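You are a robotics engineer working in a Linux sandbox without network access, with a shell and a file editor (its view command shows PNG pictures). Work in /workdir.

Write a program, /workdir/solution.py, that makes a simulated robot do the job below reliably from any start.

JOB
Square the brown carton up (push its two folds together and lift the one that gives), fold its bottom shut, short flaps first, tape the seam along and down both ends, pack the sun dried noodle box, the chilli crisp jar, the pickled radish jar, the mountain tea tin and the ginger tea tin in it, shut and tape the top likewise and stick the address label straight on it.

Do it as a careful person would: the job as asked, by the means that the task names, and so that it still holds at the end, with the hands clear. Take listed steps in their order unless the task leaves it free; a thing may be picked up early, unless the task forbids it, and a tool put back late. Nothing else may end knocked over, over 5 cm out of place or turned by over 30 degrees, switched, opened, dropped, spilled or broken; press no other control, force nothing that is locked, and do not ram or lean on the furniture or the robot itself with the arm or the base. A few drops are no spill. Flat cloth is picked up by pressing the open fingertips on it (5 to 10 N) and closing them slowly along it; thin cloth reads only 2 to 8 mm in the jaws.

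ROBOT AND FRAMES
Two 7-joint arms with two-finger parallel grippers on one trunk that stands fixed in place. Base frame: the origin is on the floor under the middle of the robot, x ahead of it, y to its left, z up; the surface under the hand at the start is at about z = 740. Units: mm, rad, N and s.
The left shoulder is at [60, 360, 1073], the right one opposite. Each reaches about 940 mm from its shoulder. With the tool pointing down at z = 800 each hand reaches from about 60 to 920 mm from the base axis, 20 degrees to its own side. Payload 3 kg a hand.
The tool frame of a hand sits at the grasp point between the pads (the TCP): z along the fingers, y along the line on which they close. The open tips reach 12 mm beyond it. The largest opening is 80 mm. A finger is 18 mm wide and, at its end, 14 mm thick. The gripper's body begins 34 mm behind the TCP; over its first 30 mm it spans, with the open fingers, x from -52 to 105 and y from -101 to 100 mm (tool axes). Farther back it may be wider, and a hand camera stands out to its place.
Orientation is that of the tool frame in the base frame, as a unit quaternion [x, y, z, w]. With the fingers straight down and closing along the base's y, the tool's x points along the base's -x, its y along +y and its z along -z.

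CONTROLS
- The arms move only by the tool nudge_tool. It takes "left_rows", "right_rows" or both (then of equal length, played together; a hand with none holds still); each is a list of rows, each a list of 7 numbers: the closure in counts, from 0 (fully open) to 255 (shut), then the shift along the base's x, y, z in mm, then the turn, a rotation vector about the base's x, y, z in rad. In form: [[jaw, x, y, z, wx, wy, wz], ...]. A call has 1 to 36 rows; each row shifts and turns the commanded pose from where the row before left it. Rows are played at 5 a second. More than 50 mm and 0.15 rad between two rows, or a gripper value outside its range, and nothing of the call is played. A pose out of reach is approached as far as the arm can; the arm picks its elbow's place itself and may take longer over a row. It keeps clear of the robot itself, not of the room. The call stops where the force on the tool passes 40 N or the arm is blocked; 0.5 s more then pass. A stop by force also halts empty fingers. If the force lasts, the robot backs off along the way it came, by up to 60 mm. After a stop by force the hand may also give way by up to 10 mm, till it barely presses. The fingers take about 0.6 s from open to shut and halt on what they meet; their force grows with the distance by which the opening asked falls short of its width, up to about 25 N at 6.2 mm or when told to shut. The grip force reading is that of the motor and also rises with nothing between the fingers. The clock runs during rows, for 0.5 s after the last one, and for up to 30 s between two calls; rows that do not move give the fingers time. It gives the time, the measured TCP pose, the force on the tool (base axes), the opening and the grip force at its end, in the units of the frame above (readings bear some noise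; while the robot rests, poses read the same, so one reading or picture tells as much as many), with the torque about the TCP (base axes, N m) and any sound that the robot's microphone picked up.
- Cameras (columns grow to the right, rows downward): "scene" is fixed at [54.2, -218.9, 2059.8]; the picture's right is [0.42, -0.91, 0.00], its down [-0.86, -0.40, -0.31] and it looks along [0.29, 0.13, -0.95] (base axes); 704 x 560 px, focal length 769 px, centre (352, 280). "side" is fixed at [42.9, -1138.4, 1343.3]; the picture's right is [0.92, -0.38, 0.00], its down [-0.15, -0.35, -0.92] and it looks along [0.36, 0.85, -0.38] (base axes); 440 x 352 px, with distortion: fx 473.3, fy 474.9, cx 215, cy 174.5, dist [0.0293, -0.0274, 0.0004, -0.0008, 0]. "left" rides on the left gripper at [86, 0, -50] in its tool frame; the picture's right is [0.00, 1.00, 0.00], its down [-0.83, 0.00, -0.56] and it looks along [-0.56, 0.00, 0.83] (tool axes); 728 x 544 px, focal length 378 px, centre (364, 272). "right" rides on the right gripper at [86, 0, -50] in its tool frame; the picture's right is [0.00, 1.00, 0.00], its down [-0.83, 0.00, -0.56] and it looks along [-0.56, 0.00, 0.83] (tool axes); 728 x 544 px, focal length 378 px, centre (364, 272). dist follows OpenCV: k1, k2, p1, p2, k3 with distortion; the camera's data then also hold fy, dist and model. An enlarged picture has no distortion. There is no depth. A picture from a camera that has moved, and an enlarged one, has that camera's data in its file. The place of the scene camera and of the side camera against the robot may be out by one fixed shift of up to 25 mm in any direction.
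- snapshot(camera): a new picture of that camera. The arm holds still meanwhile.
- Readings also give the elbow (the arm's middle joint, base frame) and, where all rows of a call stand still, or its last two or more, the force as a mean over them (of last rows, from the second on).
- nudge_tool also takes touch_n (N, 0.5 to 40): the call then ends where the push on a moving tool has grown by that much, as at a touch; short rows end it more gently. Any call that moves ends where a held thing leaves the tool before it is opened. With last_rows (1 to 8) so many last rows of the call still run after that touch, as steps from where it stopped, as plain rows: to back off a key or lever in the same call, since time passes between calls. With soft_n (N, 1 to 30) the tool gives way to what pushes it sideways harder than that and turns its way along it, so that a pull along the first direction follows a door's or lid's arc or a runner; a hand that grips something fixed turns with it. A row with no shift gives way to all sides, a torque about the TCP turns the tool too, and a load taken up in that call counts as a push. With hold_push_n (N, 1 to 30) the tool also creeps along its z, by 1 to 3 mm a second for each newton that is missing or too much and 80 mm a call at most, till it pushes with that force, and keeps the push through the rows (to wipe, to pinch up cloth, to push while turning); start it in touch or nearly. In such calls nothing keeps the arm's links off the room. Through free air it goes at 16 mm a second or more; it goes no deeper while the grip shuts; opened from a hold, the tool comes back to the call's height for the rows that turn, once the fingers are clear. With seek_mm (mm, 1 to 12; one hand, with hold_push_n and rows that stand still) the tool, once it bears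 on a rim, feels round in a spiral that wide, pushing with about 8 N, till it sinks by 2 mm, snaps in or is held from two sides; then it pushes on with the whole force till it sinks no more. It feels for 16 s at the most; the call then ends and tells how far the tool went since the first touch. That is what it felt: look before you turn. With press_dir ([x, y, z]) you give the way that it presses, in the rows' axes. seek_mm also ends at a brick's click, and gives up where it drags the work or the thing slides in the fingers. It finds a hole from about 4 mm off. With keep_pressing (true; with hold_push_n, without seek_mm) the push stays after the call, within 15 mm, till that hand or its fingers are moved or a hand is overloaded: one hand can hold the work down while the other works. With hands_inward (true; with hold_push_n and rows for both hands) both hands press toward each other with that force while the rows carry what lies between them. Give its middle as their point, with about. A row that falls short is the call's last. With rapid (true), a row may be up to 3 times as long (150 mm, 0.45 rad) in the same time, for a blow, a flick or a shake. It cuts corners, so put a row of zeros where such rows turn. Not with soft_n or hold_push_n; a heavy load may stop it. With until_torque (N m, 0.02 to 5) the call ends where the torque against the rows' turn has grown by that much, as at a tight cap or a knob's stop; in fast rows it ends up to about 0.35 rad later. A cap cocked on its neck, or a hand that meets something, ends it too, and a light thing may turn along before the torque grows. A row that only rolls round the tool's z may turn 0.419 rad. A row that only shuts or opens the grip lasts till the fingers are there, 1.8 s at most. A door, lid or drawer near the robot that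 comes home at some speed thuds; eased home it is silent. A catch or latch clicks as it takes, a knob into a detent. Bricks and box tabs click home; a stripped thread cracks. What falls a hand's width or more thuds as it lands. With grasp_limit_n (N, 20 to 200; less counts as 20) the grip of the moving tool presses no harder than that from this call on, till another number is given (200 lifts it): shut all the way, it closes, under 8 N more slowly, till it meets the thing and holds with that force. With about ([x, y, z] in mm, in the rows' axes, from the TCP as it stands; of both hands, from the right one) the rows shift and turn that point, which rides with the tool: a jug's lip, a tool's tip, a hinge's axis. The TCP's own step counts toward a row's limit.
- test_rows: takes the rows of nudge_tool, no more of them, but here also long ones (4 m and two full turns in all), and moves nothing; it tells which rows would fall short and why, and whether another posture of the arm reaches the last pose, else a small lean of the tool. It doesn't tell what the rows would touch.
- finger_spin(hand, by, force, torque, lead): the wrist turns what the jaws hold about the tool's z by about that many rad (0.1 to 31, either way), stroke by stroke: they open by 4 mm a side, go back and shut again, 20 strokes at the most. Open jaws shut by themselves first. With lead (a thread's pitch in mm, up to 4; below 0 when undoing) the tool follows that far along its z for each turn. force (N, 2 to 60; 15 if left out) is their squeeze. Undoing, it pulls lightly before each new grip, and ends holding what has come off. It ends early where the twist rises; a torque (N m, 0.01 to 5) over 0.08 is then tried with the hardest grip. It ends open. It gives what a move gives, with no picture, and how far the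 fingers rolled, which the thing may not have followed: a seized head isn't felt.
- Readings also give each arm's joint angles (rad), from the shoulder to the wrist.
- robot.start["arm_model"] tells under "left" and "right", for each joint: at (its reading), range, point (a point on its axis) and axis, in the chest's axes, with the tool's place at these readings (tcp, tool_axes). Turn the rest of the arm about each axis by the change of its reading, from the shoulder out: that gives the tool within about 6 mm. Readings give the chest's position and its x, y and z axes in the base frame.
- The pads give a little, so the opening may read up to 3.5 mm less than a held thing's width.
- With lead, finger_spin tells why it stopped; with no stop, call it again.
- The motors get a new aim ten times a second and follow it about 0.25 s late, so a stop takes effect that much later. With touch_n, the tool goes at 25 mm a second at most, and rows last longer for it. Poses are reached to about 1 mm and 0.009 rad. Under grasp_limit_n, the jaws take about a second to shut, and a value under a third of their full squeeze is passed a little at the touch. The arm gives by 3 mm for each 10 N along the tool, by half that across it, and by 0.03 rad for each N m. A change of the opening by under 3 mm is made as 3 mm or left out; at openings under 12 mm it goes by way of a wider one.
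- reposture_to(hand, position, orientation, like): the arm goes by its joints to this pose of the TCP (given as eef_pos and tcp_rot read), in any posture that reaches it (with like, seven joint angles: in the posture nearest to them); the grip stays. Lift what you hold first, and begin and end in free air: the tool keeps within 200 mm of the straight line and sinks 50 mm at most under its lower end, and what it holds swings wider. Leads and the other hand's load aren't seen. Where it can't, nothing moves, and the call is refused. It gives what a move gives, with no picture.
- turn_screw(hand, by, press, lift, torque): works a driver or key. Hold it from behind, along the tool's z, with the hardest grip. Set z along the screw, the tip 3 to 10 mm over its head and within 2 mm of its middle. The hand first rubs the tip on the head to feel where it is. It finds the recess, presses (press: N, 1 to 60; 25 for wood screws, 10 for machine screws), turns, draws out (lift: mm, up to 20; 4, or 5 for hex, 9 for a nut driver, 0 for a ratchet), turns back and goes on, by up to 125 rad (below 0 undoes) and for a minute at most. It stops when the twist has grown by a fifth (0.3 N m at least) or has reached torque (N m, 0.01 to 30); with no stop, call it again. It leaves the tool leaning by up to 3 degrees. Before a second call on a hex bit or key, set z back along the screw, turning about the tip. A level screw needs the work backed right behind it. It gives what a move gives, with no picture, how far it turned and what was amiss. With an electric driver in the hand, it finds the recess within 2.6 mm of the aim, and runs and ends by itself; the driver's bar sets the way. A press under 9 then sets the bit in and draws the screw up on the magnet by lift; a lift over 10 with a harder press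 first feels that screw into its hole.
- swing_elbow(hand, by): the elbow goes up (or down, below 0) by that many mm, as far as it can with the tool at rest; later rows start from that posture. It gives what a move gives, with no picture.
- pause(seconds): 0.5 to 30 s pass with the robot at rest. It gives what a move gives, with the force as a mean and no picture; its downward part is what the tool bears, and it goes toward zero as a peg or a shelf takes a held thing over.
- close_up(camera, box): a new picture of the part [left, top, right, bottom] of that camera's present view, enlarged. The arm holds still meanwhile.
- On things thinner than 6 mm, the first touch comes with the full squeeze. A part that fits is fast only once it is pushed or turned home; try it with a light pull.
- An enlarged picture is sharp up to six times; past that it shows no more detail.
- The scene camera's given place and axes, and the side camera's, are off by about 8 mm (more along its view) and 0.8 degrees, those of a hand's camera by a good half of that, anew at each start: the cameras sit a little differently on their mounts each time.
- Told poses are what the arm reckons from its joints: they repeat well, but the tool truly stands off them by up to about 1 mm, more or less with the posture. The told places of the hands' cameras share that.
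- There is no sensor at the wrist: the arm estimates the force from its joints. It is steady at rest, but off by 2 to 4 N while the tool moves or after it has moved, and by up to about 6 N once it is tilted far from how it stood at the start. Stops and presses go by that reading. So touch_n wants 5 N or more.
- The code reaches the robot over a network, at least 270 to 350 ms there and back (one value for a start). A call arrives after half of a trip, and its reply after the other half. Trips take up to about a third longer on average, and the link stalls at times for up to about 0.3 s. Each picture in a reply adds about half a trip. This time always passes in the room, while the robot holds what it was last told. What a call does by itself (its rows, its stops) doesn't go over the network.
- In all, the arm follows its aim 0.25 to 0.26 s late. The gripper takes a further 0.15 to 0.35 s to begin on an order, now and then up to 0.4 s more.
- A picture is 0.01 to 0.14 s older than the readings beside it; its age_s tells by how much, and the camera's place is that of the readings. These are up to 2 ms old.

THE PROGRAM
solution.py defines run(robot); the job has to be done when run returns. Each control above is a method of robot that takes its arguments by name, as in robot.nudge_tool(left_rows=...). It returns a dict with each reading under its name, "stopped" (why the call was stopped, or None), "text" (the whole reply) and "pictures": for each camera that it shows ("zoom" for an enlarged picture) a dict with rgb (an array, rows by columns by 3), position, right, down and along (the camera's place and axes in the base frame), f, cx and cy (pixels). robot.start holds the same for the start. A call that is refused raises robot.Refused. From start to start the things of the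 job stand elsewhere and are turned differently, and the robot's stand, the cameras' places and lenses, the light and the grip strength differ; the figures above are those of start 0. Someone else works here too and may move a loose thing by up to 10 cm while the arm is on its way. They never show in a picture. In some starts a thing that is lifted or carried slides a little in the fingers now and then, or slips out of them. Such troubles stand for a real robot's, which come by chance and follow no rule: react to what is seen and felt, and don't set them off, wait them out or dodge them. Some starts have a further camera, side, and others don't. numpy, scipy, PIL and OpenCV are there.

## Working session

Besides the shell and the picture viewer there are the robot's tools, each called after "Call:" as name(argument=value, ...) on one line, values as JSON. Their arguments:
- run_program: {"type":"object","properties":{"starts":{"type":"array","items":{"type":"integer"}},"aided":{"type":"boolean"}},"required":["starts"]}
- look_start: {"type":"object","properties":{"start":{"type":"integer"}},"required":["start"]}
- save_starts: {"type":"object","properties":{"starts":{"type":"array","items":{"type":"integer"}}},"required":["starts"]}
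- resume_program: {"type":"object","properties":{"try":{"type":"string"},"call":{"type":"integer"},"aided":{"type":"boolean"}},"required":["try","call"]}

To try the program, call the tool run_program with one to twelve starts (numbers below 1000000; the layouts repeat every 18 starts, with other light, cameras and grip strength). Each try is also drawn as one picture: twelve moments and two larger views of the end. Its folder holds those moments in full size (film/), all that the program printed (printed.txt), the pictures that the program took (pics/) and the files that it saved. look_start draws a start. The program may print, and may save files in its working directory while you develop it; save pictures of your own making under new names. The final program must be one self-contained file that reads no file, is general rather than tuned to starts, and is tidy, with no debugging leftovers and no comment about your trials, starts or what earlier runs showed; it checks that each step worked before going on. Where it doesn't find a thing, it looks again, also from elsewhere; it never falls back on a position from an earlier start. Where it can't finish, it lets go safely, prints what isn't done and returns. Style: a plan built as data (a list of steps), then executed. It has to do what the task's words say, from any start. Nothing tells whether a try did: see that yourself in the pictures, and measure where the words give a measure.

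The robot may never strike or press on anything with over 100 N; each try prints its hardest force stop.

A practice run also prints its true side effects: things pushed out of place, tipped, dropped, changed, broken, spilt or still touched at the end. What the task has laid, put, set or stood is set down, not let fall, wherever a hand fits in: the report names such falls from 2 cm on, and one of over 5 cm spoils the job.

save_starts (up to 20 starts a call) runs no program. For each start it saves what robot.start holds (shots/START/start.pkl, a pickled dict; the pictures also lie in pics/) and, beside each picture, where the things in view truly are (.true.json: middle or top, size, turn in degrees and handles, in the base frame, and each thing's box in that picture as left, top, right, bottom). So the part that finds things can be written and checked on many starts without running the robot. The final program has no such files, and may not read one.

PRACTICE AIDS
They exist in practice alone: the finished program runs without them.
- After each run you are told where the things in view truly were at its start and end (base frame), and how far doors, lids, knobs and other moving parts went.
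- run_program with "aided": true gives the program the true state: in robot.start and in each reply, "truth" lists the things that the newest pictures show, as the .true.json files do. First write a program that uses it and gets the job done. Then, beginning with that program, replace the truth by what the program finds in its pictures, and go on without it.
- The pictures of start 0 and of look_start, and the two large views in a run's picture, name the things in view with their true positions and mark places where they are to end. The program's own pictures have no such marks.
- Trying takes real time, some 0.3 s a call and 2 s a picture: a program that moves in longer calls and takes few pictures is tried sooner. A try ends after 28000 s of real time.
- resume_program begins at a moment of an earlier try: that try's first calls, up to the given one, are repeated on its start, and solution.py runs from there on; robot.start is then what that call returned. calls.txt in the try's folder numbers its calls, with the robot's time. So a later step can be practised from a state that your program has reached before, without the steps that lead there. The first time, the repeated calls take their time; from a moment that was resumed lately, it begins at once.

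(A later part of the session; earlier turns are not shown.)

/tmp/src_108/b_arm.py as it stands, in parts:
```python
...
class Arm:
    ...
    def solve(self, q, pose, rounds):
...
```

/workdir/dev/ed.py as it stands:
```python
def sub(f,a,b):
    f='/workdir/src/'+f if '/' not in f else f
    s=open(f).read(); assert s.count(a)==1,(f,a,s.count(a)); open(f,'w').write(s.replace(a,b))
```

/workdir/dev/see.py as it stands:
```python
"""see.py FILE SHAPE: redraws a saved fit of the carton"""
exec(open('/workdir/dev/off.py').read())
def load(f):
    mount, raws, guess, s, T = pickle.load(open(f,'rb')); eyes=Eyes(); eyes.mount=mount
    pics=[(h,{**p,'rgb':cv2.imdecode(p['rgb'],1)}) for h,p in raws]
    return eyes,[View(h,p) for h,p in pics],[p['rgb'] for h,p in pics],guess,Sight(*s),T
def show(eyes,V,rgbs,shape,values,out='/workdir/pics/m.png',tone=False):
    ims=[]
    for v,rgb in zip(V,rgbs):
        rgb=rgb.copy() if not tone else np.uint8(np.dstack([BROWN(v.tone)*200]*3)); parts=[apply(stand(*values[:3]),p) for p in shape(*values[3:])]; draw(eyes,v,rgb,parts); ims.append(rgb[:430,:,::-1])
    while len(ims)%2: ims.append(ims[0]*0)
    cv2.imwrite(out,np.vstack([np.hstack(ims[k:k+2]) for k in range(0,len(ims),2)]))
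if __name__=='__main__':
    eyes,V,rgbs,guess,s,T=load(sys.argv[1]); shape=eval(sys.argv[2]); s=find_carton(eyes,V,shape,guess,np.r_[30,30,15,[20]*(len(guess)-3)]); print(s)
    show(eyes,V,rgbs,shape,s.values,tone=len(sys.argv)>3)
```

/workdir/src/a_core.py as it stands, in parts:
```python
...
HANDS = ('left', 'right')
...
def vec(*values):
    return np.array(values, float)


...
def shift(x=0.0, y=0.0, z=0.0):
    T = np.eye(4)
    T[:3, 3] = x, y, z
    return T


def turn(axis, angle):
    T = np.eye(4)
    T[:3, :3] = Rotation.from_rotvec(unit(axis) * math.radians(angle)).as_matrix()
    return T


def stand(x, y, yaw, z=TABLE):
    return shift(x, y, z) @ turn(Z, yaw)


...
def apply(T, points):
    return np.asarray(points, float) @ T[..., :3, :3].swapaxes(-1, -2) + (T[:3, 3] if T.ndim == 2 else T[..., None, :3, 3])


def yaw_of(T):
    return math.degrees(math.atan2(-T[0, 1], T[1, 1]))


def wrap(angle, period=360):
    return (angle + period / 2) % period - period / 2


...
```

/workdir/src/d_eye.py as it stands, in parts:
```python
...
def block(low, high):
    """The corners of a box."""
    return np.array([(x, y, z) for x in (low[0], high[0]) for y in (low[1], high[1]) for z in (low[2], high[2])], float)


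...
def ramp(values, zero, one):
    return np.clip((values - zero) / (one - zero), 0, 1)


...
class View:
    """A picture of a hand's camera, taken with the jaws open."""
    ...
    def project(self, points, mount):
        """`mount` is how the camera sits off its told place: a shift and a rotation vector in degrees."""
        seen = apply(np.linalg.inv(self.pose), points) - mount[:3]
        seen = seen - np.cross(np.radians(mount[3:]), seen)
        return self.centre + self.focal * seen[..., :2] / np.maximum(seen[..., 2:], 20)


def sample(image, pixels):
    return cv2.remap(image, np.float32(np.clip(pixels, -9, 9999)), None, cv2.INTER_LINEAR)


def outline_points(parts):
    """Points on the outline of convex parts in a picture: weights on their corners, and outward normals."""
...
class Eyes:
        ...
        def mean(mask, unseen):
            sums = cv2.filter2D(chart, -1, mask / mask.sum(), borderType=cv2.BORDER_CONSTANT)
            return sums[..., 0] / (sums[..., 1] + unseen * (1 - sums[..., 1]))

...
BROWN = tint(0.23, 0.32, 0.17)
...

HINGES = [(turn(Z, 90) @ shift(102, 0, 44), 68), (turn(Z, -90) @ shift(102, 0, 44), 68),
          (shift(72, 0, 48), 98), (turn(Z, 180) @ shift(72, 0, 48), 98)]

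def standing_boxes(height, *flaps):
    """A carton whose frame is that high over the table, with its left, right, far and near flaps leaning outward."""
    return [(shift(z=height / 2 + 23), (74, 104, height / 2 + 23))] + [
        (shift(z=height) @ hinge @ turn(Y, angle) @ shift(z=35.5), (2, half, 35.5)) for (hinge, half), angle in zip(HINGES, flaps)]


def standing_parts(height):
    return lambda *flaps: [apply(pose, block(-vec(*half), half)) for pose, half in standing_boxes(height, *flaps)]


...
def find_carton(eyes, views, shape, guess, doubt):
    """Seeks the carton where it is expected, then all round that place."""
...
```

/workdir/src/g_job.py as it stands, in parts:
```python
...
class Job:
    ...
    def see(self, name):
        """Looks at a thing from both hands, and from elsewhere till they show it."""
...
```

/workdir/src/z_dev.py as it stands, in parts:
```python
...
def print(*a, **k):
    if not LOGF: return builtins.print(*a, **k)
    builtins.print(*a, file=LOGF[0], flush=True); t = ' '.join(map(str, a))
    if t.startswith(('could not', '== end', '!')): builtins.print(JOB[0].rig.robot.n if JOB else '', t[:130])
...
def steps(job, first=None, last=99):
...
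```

View /workdir/pics/m.png

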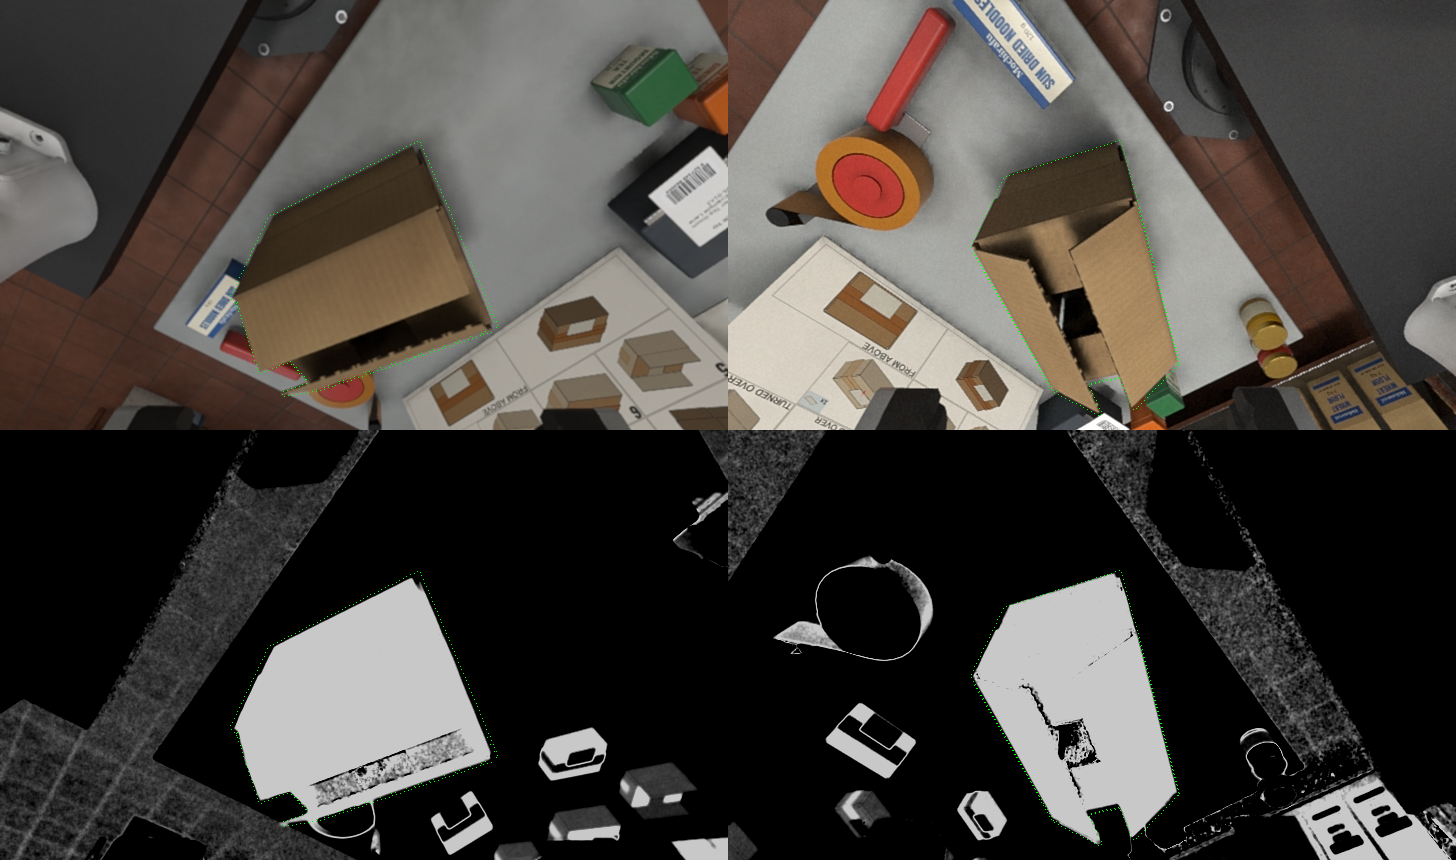

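```bash
cd /workdir && cat > dev/cal.py <<'E'
__name__='x'
exec(open('/workdir/dev/see.py').read())
import re
def cases(folder):
    for f in sorted(glob.glob(folder+'/see*.pkl')):
        mount, raws, guess, s, T = pickle.load(open(f,'rb'))
        if len(guess)!=7 or 'brown carton' not in T or 'brown carton back wall' not in T: continue
        a,b=vec(*T['brown carton']['centre']),vec(*T['brown carton back wall']['centre']); c=(a+b)/2
        if abs(c[2]-790)>3 and abs(c[2]-859)>3: continue
        yaw=wrap(T['brown carton']['yaw']-90,180)
        yield f,c,yaw,T
if len(sys.argv)>1:
  for folder in sys.argv[1:]:
    out=[]
    for f,c,yaw,T in cases(folder):
        eyes,V,rgbs,guess,s,T=load(f)
        if len(V)>2: continue
        d=np.linalg.inv(stand(*c[:2],yaw))@s.pose
        out.append('%.0f,%.0f,%.1f s%.2f'%(*d[:2,3],wrap(yaw_of(d),180),s.support))
    print(folder[-11:],{h[0]:m.round(1).tolist() for h,m in eyes.mount.items()}); print('    ',' | '.join(out))
E
python3 dev/cal.py runs/113_start* runs/109_start*
```

```text
113_start72 {'l': [0.7, -2.7, -3.3, -0.3, -0.1, 0.2], 'r': [-3.5, -2.1, 0.9, -0.2, 0.4, -0.0]}
     2,3,-0.0 s0.64 | 2,1,-0.1 s0.69 | 0,2,0.0 s0.59 | 0,-0,0.3 s0.69 | 1,-2,-0.5 s0.60 | 2,0,0.4 s0.81 | 1,-0,-0.3 s0.79 | 1,-0,-0.3 s0.78 | 1,-1,-0.3 s0.80 | 1,-0,-0.3 s0.80
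113_start73 {'l': [0.5, 0.6, -5.1, 0.4, 0.3, 0.5], 'r': [2.1, -1.9, 5.6, 0.1, -0.0, -0.2]}
     1,3,-0.3 s0.72 | 2,0,0.5 s0.75 | -1,1,-0.3 s0.72 | -0,3,0.4 s0.74 | 1,-1,-0.9 s0.64 | 2,1,0.0 s0.70 | 0,1,-0.7 s0.84 | 1,1,0.3 s0.86 | 1,0,-0.1 s0.85 | 1,1,-0.0 s0.86 | 1,1,0.3 s0.86 | 1,1,0.1 s0.87 | 1,-2,0.4 s0.67 | 2,-2,-0.1 s0.54 | 0,-1,-0.3 s0.63 | -1,-1,-0.0 s0.70 | -0,-1,0.0 s0.68 | -0,-0,0.0 s0.68
113_start75 {'l': [1.1, 2.1, -8.3, 0.0, 0.1, -0.2], 'r': [-1.4, -3.2, 6.1, 0.1, 0.1, 0.0]}
     3,2,0.4 s0.74 | 3,-1,-0.0 s0.71 | 0,-0,-0.1 s0.62 | 0,0,0.7 s0.65 | 0,-3,-0.3 s0.67 | 2,0,0.6 s0.81 | 0,-1,-0.5 s0.77 | 0,-1,-0.5 s0.80 | 0,-1,-0.5 s0.78 | 0,-1,-0.5 s0.80
113_start76 {'l': [0.6, -2.3, 6.1, 0.1, -0.4, 0.7], 'r': [2.0, -1.1, 7.0, 0.3, 0.3, -0.1]}
     0,-1,-0.5 s0.67 | -0,-1,-0.5 s0.68 | 1,3,0.2 s0.65 | 1,-1,-0.1 s0.63 | -1,2,-0.2 s0.65 | -1,0,0.3 s0.68 | 0,-1,-0.6 s0.66 | 2,2,0.3 s0.79 | 0,-0,-0.6 s0.72 | 0,-0,-0.6 s0.72 | 0,-1,-0.1 s0.71 | 0,0,-0.6 s0.73 | 1,-0,-0.3 s0.72 | 0,-0,-0.4 s0.73 | 0,-2,-0.5 s0.60 | 1,-0,0.5 s0.75 | -0,-0,0.8 s0.64 | 0,1,0.1 s0.62 | -0,-1,-0.9 s0.69
113_start78 {'l': [1.0, 2.8, 1.3, -0.3, -0.9, 0.2], 'r': [2.1, 3.3, -4.0, -0.2, -0.1, -0.1]}
     2,-1,-0.7 s0.66 | 2,-0,-0.4 s0.72 | -0,1,0.3 s0.65 | 1,0,-0.0 s0.74 | 1,-0,-0.2 s0.67 | 3,0,0.3 s0.77 | 1,-1,0.1 s0.82 | 1,-1,0.1 s0.83 | 2,-1,-0.1 s0.82 | 1,-1,-0.0 s0.82 | 1,-1,0.2 s0.81 | 1,-1,0.1 s0.81 | 2,-1,-0.2 s0.68 | 1,1,-0.4 s0.60 | 1,55,-0.9 s0.35 | 1,55,-0.9 s0.35 | 1,55,-0.8 s0.35
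113_start81 {'l': [-1.7, -3.8, -12.5, 0.5, -0.4, 0.2], 'r': [-2.8, -1.3, 0.1, -0.1, -0.3, -0.1]}
     3,3,-0.2 s0.75 | 4,0,-0.2 s0.72 | 2,1,0.7 s0.74 | 1,1,0.1 s0.68 | 3,-2,-0.2 s0.72 | 4,1,0.2 s0.83 | 2,-0,-0.5 s0.81 | 2,-0,-0.5 s0.82 | 2,-0,-0.4 s0.81 | 2,-0,-0.5 s0.81
113_start83 {'l': [0.4, 0.4, 13.4, -0.1, -0.3, -0.2], 'r': [0.2, -1.3, -1.4, -0.4, 0.4, 0.1]}
     3,0,-0.8 s0.65 | 4,1,0.1 s0.60 | 1,4,0.2 s0.49 | 2,2,-0.0 s0.43 | 2,1,-0.5 s0.40 | 2,0,0.1 s0.44
113_start85 {'l': [-2.5, 0.6, -2.2, -0.3, 0.4, -0.1], 'r': [-1.8, -0.1, 0.4, 0.3, 0.5, -0.1]}
     2,1,-0.6 s0.68 | 1,1,0.2 s0.72 | 0,3,0.3 s0.66 | 1,1,1.2 s0.70 | 1,-1,0.1 s0.70 | 2,1,-0.4 s0.81 | 1,1,0.1 s0.80 | 1,1,0.1 s0.78 | 1,1,0.1 s0.81 | 1,1,0.1 s0.79
109_start54 {'l': [2.0, -2.2, -3.4, 0.0, -0.7, -0.3], 'r': [-2.9, -1.9, -0.9, 0.3, -0.4, 0.1]}
     2,3,-0.9 s0.57 | 2,-1,-0.0 s0.67 | -1,0,-0.1 s0.64 | -1,0,-0.2 s0.66 | -1,-1,0.0 s0.60 | -1,-1,0.1 s0.63
109_start55 {'l': [2.2, 1.2, 0.8, 0.3, 0.4, -0.2], 'r': [1.1, -3.8, 2.8, 0.3, 0.2, -0.6]}
     2,1,0.4 s0.76 | 3,-2,0.2 s0.72 | 1,-0,-0.1 s0.73 | 0,0,0.5 s0.58 | 0,-1,0.2 s0.59 | 1,-1,-0.1 s0.68 | 0,-2,0.4 s0.63
109_start57 {'l': [-3.2, 0.0, -0.6, 0.4, 0.1, 0.3], 'r': [-0.7, -2.6, -3.8, -0.4, 0.0, 0.3]}
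     4,3,0.0 s0.74 | 4,0,0.2 s0.71 | 2,1,0.1 s0.69 | 2,2,0.4 s0.73 | 2,-2,0.7 s0.63
109_start58 {'l': [1.1, 3.2, -5.5, 0.0, 0.0, 0.4], 'r': [-0.2, -4.1, 14.0, 0.0, -0.2, -0.1]}
     2,3,0.4 s0.65 | 2,-2,-0.2 s0.58 | 0,2,0.5 s0.60 | 1,-1,-0.1 s0.67 | 0,-3,-0.4 s0.61
109_start60 {'l': [-3.6, 2.5, 5.6, 0.3, -0.3, 0.1], 'r': [0.3, 8.0, -6.6, 0.0, 0.2, 0.2]}
     3,-1,-0.8 s0.75 | 3,-1,0.2 s0.74 | 1,0,-0.2 s0.73 | 2,-1,-0.2 s0.70 | 2,-2,0.3 s0.64
109_start61 {'l': [-2.1, -5.0, -5.7, -0.2, -0.3, -0.7], 'r': [4.7, -3.1, 12.8, 0.4, 0.4, -0.3]}
     3,6,0.4 s0.72 | 4,1,0.5 s0.64 | 2,4,0.2 s0.65 | 1,4,0.5 s0.60 | 1,4,0.5 s0.57 | 1,4,0.2 s0.59 | 1,4,0.2 s0.59
109_start62 {'l': [0.4, 1.9, -4.8, -0.2, -0.1, -0.3], 'r': [2.6, 3.0, 4.3, 0.0, -0.1, -0.1]}
     2,6,0.2 s0.72 | 3,2,0.0 s0.65 | 1,4,0.0 s0.62 | 0,2,0.0 s0.64 | 2,2,1.1 s0.55
109_start63 {'l': [-3.1, -2.0, -14.9, -0.2, -0.0, -0.2], 'r': [1.1, -1.6, -1.1, 0.1, -0.1, 0.2]}
     3,5,0.1 s0.73 | 2,0,-0.0 s0.74 | -0,2,0.5 s0.74 | -0,2,0.7 s0.76 | -0,2,0.6 s0.71
109_start65 {'l': [2.9, -0.7, 4.8, 0.2, -0.1, -0.0], 'r': [-0.8, -2.0, -9.1, 0.5, 0.1, -0.5]}
     4,4,-0.5 s0.68 | 3,-0,0.5 s0.56 | 2,3,0.2 s0.51 | 2,3,0.3 s0.53 | 2,2,0.7 s0.51 | 2,1,0.9 s0.51
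109_start66 {'l': [-0.7, 2.0, -7.5, -0.0, -0.1, -0.5], 'r': [-1.2, 0.1, -3.5, 0.1, 0.4, 0.1]}
     3,4,0.5 s0.64 | 4,-0,0.2 s0.66 | 1,-0,0.4 s0.62 | 0,1,0.7 s0.63 | 1,-2,-0.0 s0.54
109_start67 {'l': [-3.5, 0.9, -1.0, -0.0, -0.2, -0.2], 'r': [-2.2, 3.2, 7.4, -0.0, -0.1, 0.1]}
     1,-1,-0.2 s0.67 | 2,-1,-0.1 s0.69 | -0,1,-0.1 s0.69 | 0,1,-0.1 s0.70 | 0,1,-0.0 s0.71
109_start68 {'l': [-2.1, -3.6, -2.0, 0.2, -0.4, -0.0], 'r': [-0.2, 0.1, 3.8, 0.3, -0.1, -0.1]}
     2,4,0.6 s0.70 | 3,1,0.3 s0.66 | 0,3,-0.1 s0.67 | 0,1,0.8 s0.71 | 1,0,0.7 s0.60
```

```bash
cd /workdir && cat > dev/bundle.py <<'E'
import sys; ARGS=sys.argv[1:]; sys.argv=['x']
exec(open('/workdir/dev/cal.py').read())
def flaps_of(T,c,yaw,guess):
    end='bottom' if c[2]>820 else 'top'; out=list(guess[3:]); inv=np.linalg.inv(stand(*c[:2],yaw))
    for n,t in T.items():
        if n.endswith(end+' flap'):
            p=apply(inv,t['centre']); k=(0 if p[1]>0 else 1) if ('left' in n or 'right' in n) else (2 if p[0]>0 else 3)
            out[k]=-t['now']
    return out
def parts(h,flaps,P):
    hx,hy,top,foot,lenS,lenL,hS,hL,inS=P
    H=[(turn(Z,90)@shift(102,0,44),hS),(turn(Z,-90)@shift(102,0,44),hS),(shift(72,0,48),hL),(turn(Z,180)@shift(72,0,48),hL)]
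    B=[block((-hx,-hy,foot),(hx,hy,h+top))]+[apply(shift(z=h)@hinge@turn(Y,a),block((-2,-half,0),(2,half,L))) for (hinge,half),a,L in zip(H,flaps,(lenS,lenS,lenL,lenL))]
    return B
P0=vec(74,104,46,0,71,71,68,98,0); names='hx hy top foot lenS lenL hS hL -'.split()
def run(folder):
    C=[]
    for f,c,yaw,T in cases(folder):
        eyes,V,rgbs,guess,s,T=load(f)
        if len(V)>2 or s.support<0.4: continue
        C.append((V,[np.float32(BROWN(v.tone)) for v in V],vec(*c[:2],yaw),round(c[2])-740,flaps_of(T,c,yaw,s.values)))
    m0=np.concatenate(list(eyes.mount.values())); st=np.r_[m0,P0,np.zeros(3*len(C))]; prior=np.r_[np.zeros(12),P0,np.zeros(3*len(C))]
    doubt=np.r_[[4,4,8,.45,.45,.45]*2,[3]*9,[.2,.2,.15]*len(C)]
    for reach in (8,5,3,2.5):
        S,O,W=[],[],[]
        for i,(V,maps,pose,h,fl) in enumerate(C):
            for v,img in zip(V,maps):
                k=HANDS.index(v.hand)
                def corners(x): return v.project(apply(stand(*(pose+x[21+3*i:24+3*i])),np.vstack(parts(h,fl,x[12:21]))),x[6*k:6*k+6])
                here=corners(st); w,nn=outline_points(np.split(here,5)); steps=np.arange(-reach-2.5,reach+2.6,.5)
                ac=(w@here)[:,None]+steps[:,None]*nn[:,None]; seen=sample(v.open,ac).min(1)>.9
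                drop=cv2.filter2D(sample(img,ac[seen]),-1,vec(1,1,1,1,1,0,-1,-1,-1,-1,-1)[None]/5)
                best=np.argmax(drop[:,5:-5]*(1-.3*np.abs(steps[5:-5])/reach),axis=1)+5
                J=np.zeros((seen.sum(),len(st)))
                for j in [*range(6*k,6*k+6),*range(12,21),*range(21+3*i,24+3*i)]:
                    x=st.copy(); x[j]+=.1; J[:,j]=((w[seen]@(corners(x)-here))*nn[seen]).sum(1)/.1
                S.append(J); O.append(steps[best]); W.append(drop[np.arange(len(best)),best])
        S,O,W=np.vstack(S),np.concatenate(O),np.concatenate(W); ch=np.zeros(len(st))
        for sc in (reach,reach/2,reach/3):
            A=S.T*ramp(W,.2,.5)/(1+((O-S@ch)/sc)**2)/4; ch=np.linalg.solve(A@S+np.diag(doubt**-2.),A@O-(st-prior)/doubt**2)
        st=st+ch
    print(folder[-11:],len(C),'dmount',(st[:12]-m0).round(1),'shape',(st[12:20]-P0[:8]).round(1),'sup %.2f'%np.mean((W>.3)&(np.abs(O-S@ch)<1.6)),flush=True)
    return st[:12]
print(names); M={f:run(f) for f in ARGS}; pickle.dump(M,open('/tmp/mounts.pkl','wb'))
E
OMP_NUM_THREADS=1 python3 dev/bundle.py runs/113_start* runs/109_start6[125]
```

```text
['hx', 'hy', 'top', 'foot', 'lenS', 'lenL', 'hS', 'hL', '-']
113_start72 10 dmount [-0.4  2.7 -3.2  0.3 -0.  -0.  -1.6  1.3 -2.9  0.1  0.2 -0.1] shape [-1.7 -2.8  3.  -2.8 -0.  -0.2 -1.5 -1.6] sup 0.91
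113_start73 18 dmount [-0.5  2.5 -0.8  0.2  0.  -0.  -2.1 -1.1 -1.4 -0.1  0.2 -0. ] shape [-1.6 -2.6  2.6  0.7 -0.3 -0.3 -1.4 -1.5] sup 0.90
113_start75 10 dmount [-2.7  2.4 -2.8  0.3  0.5 -0.3 -0.2  0.5 -1.3 -0.1  0.  -0.4] shape [-2.  -2.8  4.   0.1 -0.3  0.3 -1.4 -1.9] sup 0.84
113_start76 19 dmount [-0.2  1.1 -2.6  0.1  0.1 -0.3 -2.3 -0.3 -1.3 -0.2  0.2 -0.2] shape [-1.7 -3.1  2.8 -0.9 -0.3 -0.8 -1.7 -1.7] sup 0.91
113_start78 14 dmount [ 1.   2.3 -1.6  0.4 -0.2 -0.   2.2  1.7 -0.1  0.1 -0.2 -0. ] shape [-1.9 -3.1  2.8 -2.1 -0.7 -0.6 -1.6 -1.9] sup 0.92
113_start81 10 dmount [-2.4  3.1 -1.8  0.5  0.2 -0.3 -0.7 -0.2 -1.2  0.   0.2 -0.4] shape [-2.  -2.8  3.9 -1.4 -0.6 -0.6 -1.4 -1.9] sup 0.87
113_start83 5 dmount [-1.9  0.6 -6.9  0.1 -0.2  0.   2.2  0.8 -6.7  0.2 -0.2 -0.1] shape [-1.2 -2.4  2.6 -1.6  2.7  0.   0.2  0.4] sup 0.90
113_start85 10 dmount [ 0.5  3.4 -0.7  0.3 -0.2 -0.   0.9 -0.1 -1.6  0.  -0.1 -0. ] shape [-1.8 -3.   3.3 -1.2 -0.6 -0.8 -1.5 -1.9] sup 0.87
109_start61 7 dmount [-2.4  1.6 -2.8  0.3  0.2  0.3  1.3  0.3 -2.7  0.3 -0.1  0.3] shape [-1.9 -3.1  3.5 -1.7  0.  -0.9 -2.2 -2.2] sup 0.81
109_start62 5 dmount [-5.1  1.6 -5.2  0.3  0.5 -0.2 -0.1  2.2 -4.   0.7  0.   0. ] shape [-1.4 -2.1  2.3 -4.   0.3 -0.4 -0.6 -0.7] sup 0.85
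109_start65 6 dmount [-0.4 -0.3 -7.2  0.1 -0.2 -0.   2.7 -0.7 -5.5 -0.1 -0.2 -0.1] shape [-1.3 -2.7  2.7 -1.7  1.8 -0.3 -0.9 -0.4] sup 0.89
```

```bash
cd /workdir && cp -r src /tmp/src_113 && cat > /tmp/e.py <<'E'
exec(open('/workdir/dev/ed.py').read())
sub('d_eye.py','''HINGES = [(turn(Z, 90) @ shift(102, 0, 44), 68), (turn(Z, -90) @ shift(102, 0, 44), 68),
          (shift(72, 0, 48), 98), (turn(Z, 180) @ shift(72, 0, 48), 98)]''','''HINGES = [(turn(Z, 90) @ shift(102, 0, 44), 66.5), (turn(Z, -90) @ shift(102, 0, 44), 66.5),
          (shift(72, 0, 48), 96.3), (turn(Z, 180) @ shift(72, 0, 48), 96.3)]''')
sub('d_eye.py','(shift(z=height / 2 + 23), (74, 104, height / 2 + 23))','(shift(z=height / 2 + 24.5), (72.3, 101.3, height / 2 + 24.5))')
E
python3 /tmp/e.py; cat > dev/refit.py <<'E'
import sys; ARGS=sys.argv[1:]; sys.argv=['x']
exec(open('/workdir/dev/cal.py').read())
def survey_views(folder):
    out=[]
    for f in sorted(glob.glob(folder+'/pics/*.json')):
        b=f.split('/')[-1]
        if 'true' in b or b.startswith('000') or b[4:-5] not in HANDS: continue
        p=json.load(open(f)); p['rgb']=cv2.imread(f[:-4]+'png')[...,::-1]; out.append(View(b[4:-5],p))
        if len(out)==10: break
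    return out
ALL=[]
for folder in ARGS:
    out=[]
    for f,c,yaw,T in cases(folder):
        eyes,V,rgbs,guess,s,T=load(f)
        if len(V)>2: continue
        s=find_carton(eyes,V,standing_parts(round(c[2])-740),guess,np.r_[30,30,15,np.where(guess[3:]<-30,2,20)])
        d=np.linalg.inv(stand(*c[:2],yaw))@s.pose; ALL.append((*d[:2,3],wrap(yaw_of(d),180),s.support))
        out.append('%.0f,%.0f s%.2f'%(*d[:2,3],s.support))
    print(folder[-11:],' | '.join(out))
A=np.array(ALL); A=A[np.abs(A[:,:2]).max(1)<10]; print(np.round(A.mean(0),2).tolist(),np.round(A.std(0),2).tolist())
E
(OMP_NUM_THREADS=1 python3 dev/refit.py runs/113_start* > /tmp/o1 &  OMP_NUM_THREADS=1 python3 dev/refit.py runs/109_start* > /tmp/o2; wait; cat /tmp/o1 /tmp/o2)
```

```text
113_start72 1,0 s0.74 | 1,1 s0.84 | -1,1 s0.92 | -1,1 s0.86 | 0,-0 s0.84 | 1,1 s0.96 | 0,-0 s0.97 | -0,-0 s0.97 | 0,-0 s0.96 | 0,-0 s0.96
113_start73 -1,1 s0.80 | -0,1 s0.89 | -1,1 s0.92 | -0,1 s0.81 | 0,0 s0.85 | 0,1 s0.93 | -0,1 s0.96 | -0,1 s0.96 | -0,0 s0.96 | -0,0 s0.96 | -0,1 s0.97 | -0,0 s0.96 | -0,-0 s0.78 | -0,1 s0.71 | -0,1 s0.70 | -1,1 s0.71 | -1,1 s0.70 | -1,1 s0.71
113_start75 2,0 s0.80 | 1,-1 s0.86 | 0,-0 s0.93 | -0,-1 s0.74 | -1,-1 s0.77 | 0,-2 s0.82 | -1,-1 s0.85 | -1,-1 s0.86 | -1,-1 s0.86 | -1,-1 s0.86
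113_start76 -1,-1 s0.85 | -1,-1 s0.86 | -0,-1 s0.72 | -0,-1 s0.80 | -1,-0 s0.87 | -1,1 s0.83 | -1,1 s0.83 | 0,-0 s0.93 | -1,0 s0.92 | -1,0 s0.92 | -1,-0 s0.91 | -1,0 s0.93 | -1,-0 s0.93 | -1,-0 s0.94 | -2,-1 s0.82 | -1,-1 s0.72 | -1,-1 s0.86 | -1,-0 s0.94 | -1,-0 s0.86
113_start78 1,-0 s0.81 | 1,-1 s0.72 | -0,1 s0.83 | 0,1 s0.85 | 0,-0 s0.86 | 1,-1 s0.98 | 1,-1 s0.98 | 0,-1 s0.98 | 1,-1 s0.98 | -0,-1 s0.97 | 0,-1 s0.98 | 0,-1 s0.98 | 1,-1 s0.80 | -1,-0 s0.69 | -2,32 s0.34 | -1,38 s0.35 | -1,35 s0.34
113_start81 2,1 s0.79 | 2,1 s0.87 | 1,1 s0.95 | 1,-0 s0.78 | 2,0 s0.78 | 2,-1 s0.87 | 1,-0 s0.88 | 1,-0 s0.87 | 1,-0 s0.87 | 1,-0 s0.88
113_start83 2,1 s0.79 | 3,2 s0.74 | 0,2 s0.81 | 1,2 s0.74 | 0,2 s0.67 | 1,2 s0.73
113_start85 1,1 s0.79 | 1,1 s0.83 | -0,1 s0.91 | -0,1 s0.82 | -0,2 s0.77 | 1,0 s0.91 | 0,1 s0.88 | 0,1 s0.86 | 0,1 s0.87 | 0,1 s0.89
[0.08, 0.12, -0.13, 0.86] [0.85, 0.89, 0.35, 0.08]
109_start54 1,-1 s0.71 | 1,-1 s0.79 | -1,1 s0.86 | -1,0 s0.91 | -1,0 s0.90 | -1,0 s0.85
109_start55 0,-1 s0.83 | 0,-1 s0.87 | 0,-0 s0.95 | -0,-1 s0.66 | -0,-2 s0.64 | -0,-1 s0.72 | -0,-0 s0.74
109_start57 3,2 s0.71 | 3,0 s0.79 | 1,1 s0.92 | 1,1 s0.82 | 2,-1 s0.83
109_start58 1,-3 s0.65 | 1,-1 s0.81 | -0,-1 s0.83 | -0,-0 s0.84 | -0,-1 s0.84
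109_start60 2,-0 s0.84 | 2,-1 s0.89 | 1,-0 s0.94 | 1,-0 s0.85 | 1,-1 s0.83
109_start61 2,3 s0.75 | 2,2 s0.80 | 1,2 s0.88 | 0,2 s0.69 | 1,2 s0.70 | 0,2 s0.71 | 1,2 s0.71
109_start62 1,3 s0.79 | 2,2 s0.78 | 1,2 s0.88 | -0,2 s0.84 | 1,1 s0.82
109_start63 2,3 s0.67 | 0,1 s0.92 | -0,2 s0.94 | -0,2 s0.95 | -1,2 s0.96
109_start65 3,0 s0.77 | 2,1 s0.70 | 2,1 s0.81 | 1,1 s0.82 | 1,1 s0.82 | 1,1 s0.83
109_start66 2,3 s0.67 | 2,0 s0.75 | 0,0 s0.90 | -0,1 s0.81 | 0,-0 s0.85
109_start67 1,-0 s0.80 | 0,-0 s0.88 | -1,0 s0.88 | -0,0 s0.89 | -0,0 s0.89
109_start68 1,1 s0.77 | 2,1 s0.78 | 0,2 s0.89 | -0,1 s0.84 | 1,0 s0.86
[0.69, 0.53, 0.0, 0.81] [0.96, 1.33, 0.3, 0.08]
```

```bash
cd /workdir && sed -n '/== 19/,/== 21/p' runs/113_start76/log.txt | grep -v "^[0-9]* [lr] \[ *3[01][0-9] *-*5[0-9][0-9] 11" | awk '/carton|could|==/ || ($1>=800 && $1<=816) || ($1>=826 && $1<=850)' | cut -c1-290; for s in 72 75 76 81; do echo "--- $s"; grep -B7 -A1 "could not put" runs/113_start$s/log.txt | cut -c1-140; done
```

```text
== 19 fold the short top flaps (call 745)
789 carton [ 439.9 -213.4   -0.4] -> [ 440.7 -215.1   -1.5  -62.   -62.    15.7  -12.6] s0.60 true [ 440.5 -213.5  790. ] -1.0 {'back bottom': 90, 'back top': -20, 'back': 89, 'front top': -19, 'left bottom': 90, 'left top': 48, 'left': 91, 'right bottom': 90, 'right top': 48, 'right': 91}
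== 20 fold the long top flaps (call 790)
800 l [ 531  -57 1090] F[0 1 0] w80
801 l [532 -56 891] F[0 0 0] w60
802 l [ 530 -127  890] F[0 1 0] w60
803 l [ 529 -127  890] F[-1  1  1] w3
804 l [ 468 -125  866] F[ 0  0 -2] w3
805 r [ 402 -214  950] F[-4  0  2] w79
806 r [ 474 -276  896] F[-3 -1  2] w0
807 r [ 474 -276  878] F[-2  0  4] w0
808 l [ 468 -125  867] F[ 0  0 -1] w12
809 l [470 -55 867] F[ 1 -1  0] w12
810 r [ 472 -276  857] F[-6  0  8] w0
811 l [386 -53 891] F[ 0  1 -1] w60
812 l [ 384 -123  891] F[1 0 0] w60
813 l [ 383 -123  891] F[1 1 0] w0
could not fold the long top flaps: the jaws do not hold what they should
814 SNAP 
815 r [ 473 -276 1091] F[-2 -1  2] w0
826 l [ 364  504 1182] F[ 0  1 -1] w79 [-0.  -0.8 -0.3  2.4 -0.2  1.4 -0.3]
828 r [ 341 -333 1136] F[-2  0  2] w0 [ 0.  -0.9  0.   2.7  0.   1.4 -0.8]
829 r [ 342 -333 1136] F[-2  0  1] w80
830 carton [ 440.7 -215.1   -1.5] -> [ 434.2 -222.9    6.5  -63.2  -62.9  -29.9   20.2] s0.75 true [ 433.5 -222.5  790. ] 6.0 {'back bottom': 90, 'back top': -20, 'back': 89, 'front top': 28, 'left bottom': 90, 'left top': 81, 'left': 91, 'right bottom': 90, 'right top': 86, 'right': 91}
831 r [ 392 -242 1097] F[-3  0  2] w80 [ 0.2 -0.6  0.1  2.6  0.1  1.2  0.1]
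832 r [ 397 -227 1090] F[-2 -2  3] w80 [ 0.3 -0.6  0.1  2.6  0.1  1.1  0.2]
833 r [ 396 -228 1090] F[-2  0  1] w80
834 r [ 396 -228  906] F[-3 -2  5] w80
835 r [ 396 -227  848] F[-3  0  6] w80
836 l [ 421  333 1145] F[1 0 0] w79 [-0.2 -0.6  0.   2.5  0.5  1.4 -0.2]
837 l [ 468  126 1109] F[ 1  0 -1] w79 [-0.3 -0.4  0.4  2.5  1.2  1.3 -0.1]
838 l [ 465  -33 1091] F[1 0 0] w79 [-0.3 -0.1  0.8  2.4  2.   1.2  0.1]
839 l [ 460  -58 1090] F[1 0 0] w79 [-0.2 -0.   0.8  2.4  2.1  1.1  0.1]
841 l [ 460  -57 1090] F[1 0 0] w79
842 l [460 -58 886] F[1 1 0] w60
843 l [ 468 -127  886] F[1 1 0] w60
844 l [ 468 -128  886] F[1 1 0] w3
845 l [ 448 -130  867] F[1 0 1] w3
846 r [ 396 -227  950] F[-3  0  4] w80
847 r [ 474 -279  896] F[-1 -1  3] w0
848 r [ 474 -279  878] F[-1  0  4] w0
849 l [ 448 -130  867] F[0 0 0] w12
850 l [441 -60 867] F[ 1  1 -1] w12
878 carton [ 434.2 -222.9    6.5] -> [ 434.1 -221.6    6.8  -87.1  -87.   -38.9  -38.7] s0.64 true [ 434.5 -221.5  790. ] 6.0 {'back bottom': 90, 'back top': 36, 'back': 89, 'front top': 36, 'left bottom': 90, 'left top': 87, 'left': 91, 'right bottom': 90, 'right top': 87, 'right': 91}
== 21 tape the top (call 879)
--- 72
 64 r [341  55 908] F[ 3 -1  0] w80
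 66 r [342  55 853] F[1 0 0] w63
 67 r [341  55 797] F[1 1 2] w63
 68 r [341  55 797] F[1 2 2] w49
 69 r [342  54 800] F[ 1  0 -1] w49
 70 r [341  55 830] F[1 0 1] w49
 71 r [293 116 830] F[2 1 0] w35 stopped in row 4 (right hand): the held thing left the tool; the commanded pose is now the measured one
could not put the goods aside: stopped in row 4 (right hand): the held thing left the tool; the commanded pose is now the measured one
   at {'l': ([310.0, 550.0, 1170.0], 80.1), 'r': ([293.0, 116.0, 830.0], 35.4)}
--
116 r [ 352  163 1091] F[2 1 1] w0
117 r [352 163 909] F[0 0 1] w80
119 r [354 164 853] F[0 0 0] w63
120 r [353 165 798] F[0 1 1] w63
121 r [353 165 798] F[0 1 1] w49
122 r [354 164 800] F[ 0  0 -1] w49
123 r [353 164 830] F[ 1 -1  0] w43 stopped in row 2 (right hand): the held thing left the tool; the commanded pose is now the measured one
could not put the goods aside: stopped in row 2 (right hand): the held thing left the tool; the commanded pose is now the measured one
   at {'l': ([310.0, 550.0, 1170.0], 80.1), 'r': ([353.0, 164.0, 830.0], 43.4)}
--- 75
243 r [640 -69 892] F[-1 -1  1] w80
245 r [641 -69 837] F[ 0 -2  0] w57
246 r [641 -69 782] F[0 0 0] w57
247 r [641 -69 782] F[0 0 0] w43
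248 r [640 -69 785] F[-1  0 -1] w43
249 r [641 -69 865] F[ 1  0 -3] w43
250 r [ 608 -148  866] F[ 1  0 -1] w37 heard: thud stopped in row 5 (right hand): the held thing left the tool; the commanded pose is now th
could not put the noodle box aside: stopped in row 5 (right hand): the held thing left the tool; the commanded pose is now the measured one
   at {'l': ([310.0, 550.0, 1170.0], 79.7), 'r': ([608.0, -148.0, 866.0], 37.1)}
--- 76
 79 r [ 331   51 1090] F[-1 -1  0] w80
 80 r [331  51 908] F[-2 -1  0] w80
 82 r [329  52 854] F[-1  0  0] w60
 83 r [330  52 798] F[-1 -1  1] w60
 84 r [330  52 798] F[-1 -1  1] w47
 85 r [330  52 801] F[-2 -1 -1] w47
 86 r [330  52 881] F[-2  0  0] w42 stopped in row 4 (right hand): the held thing left the tool; the commanded pose is now the measured one
could not put the goods aside: stopped in row 4 (right hand): the held thing left the tool; the commanded pose is now the measured one
   at {'l': ([310.0, 550.0, 1170.0], 80.2), 'r': ([330.0, 52.0, 881.0], 42.2)}
--- 81
 56 l [ 605  -84 1094] F[0 0 0] w80 [ 0.5  0.5  0.2  1.4 -0.1  1.3 -1.4]
 57 l [ 535   12 1090] F[0 0 1] w80 [ 0.2  0.1  0.4  1.9 -0.1  1.2 -0.6]
 58 l [ 535   12 1090] F[0 0 1] w80
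 59 l [536  11 908] F[-1  0  0] w80
 61 l [534  10 852] F[0 0 1] w60
 62 l [535  10 797] F[1 0 1] w60
 63 l [535  10 798] F[1 0 1] w0
could not put the goods aside: the jaws do not hold what they should
   at {'l': ([535.0, 10.0, 798.0], 0.0), 'r': ([310.0, -550.0, 1170.0], 80.1)}
```

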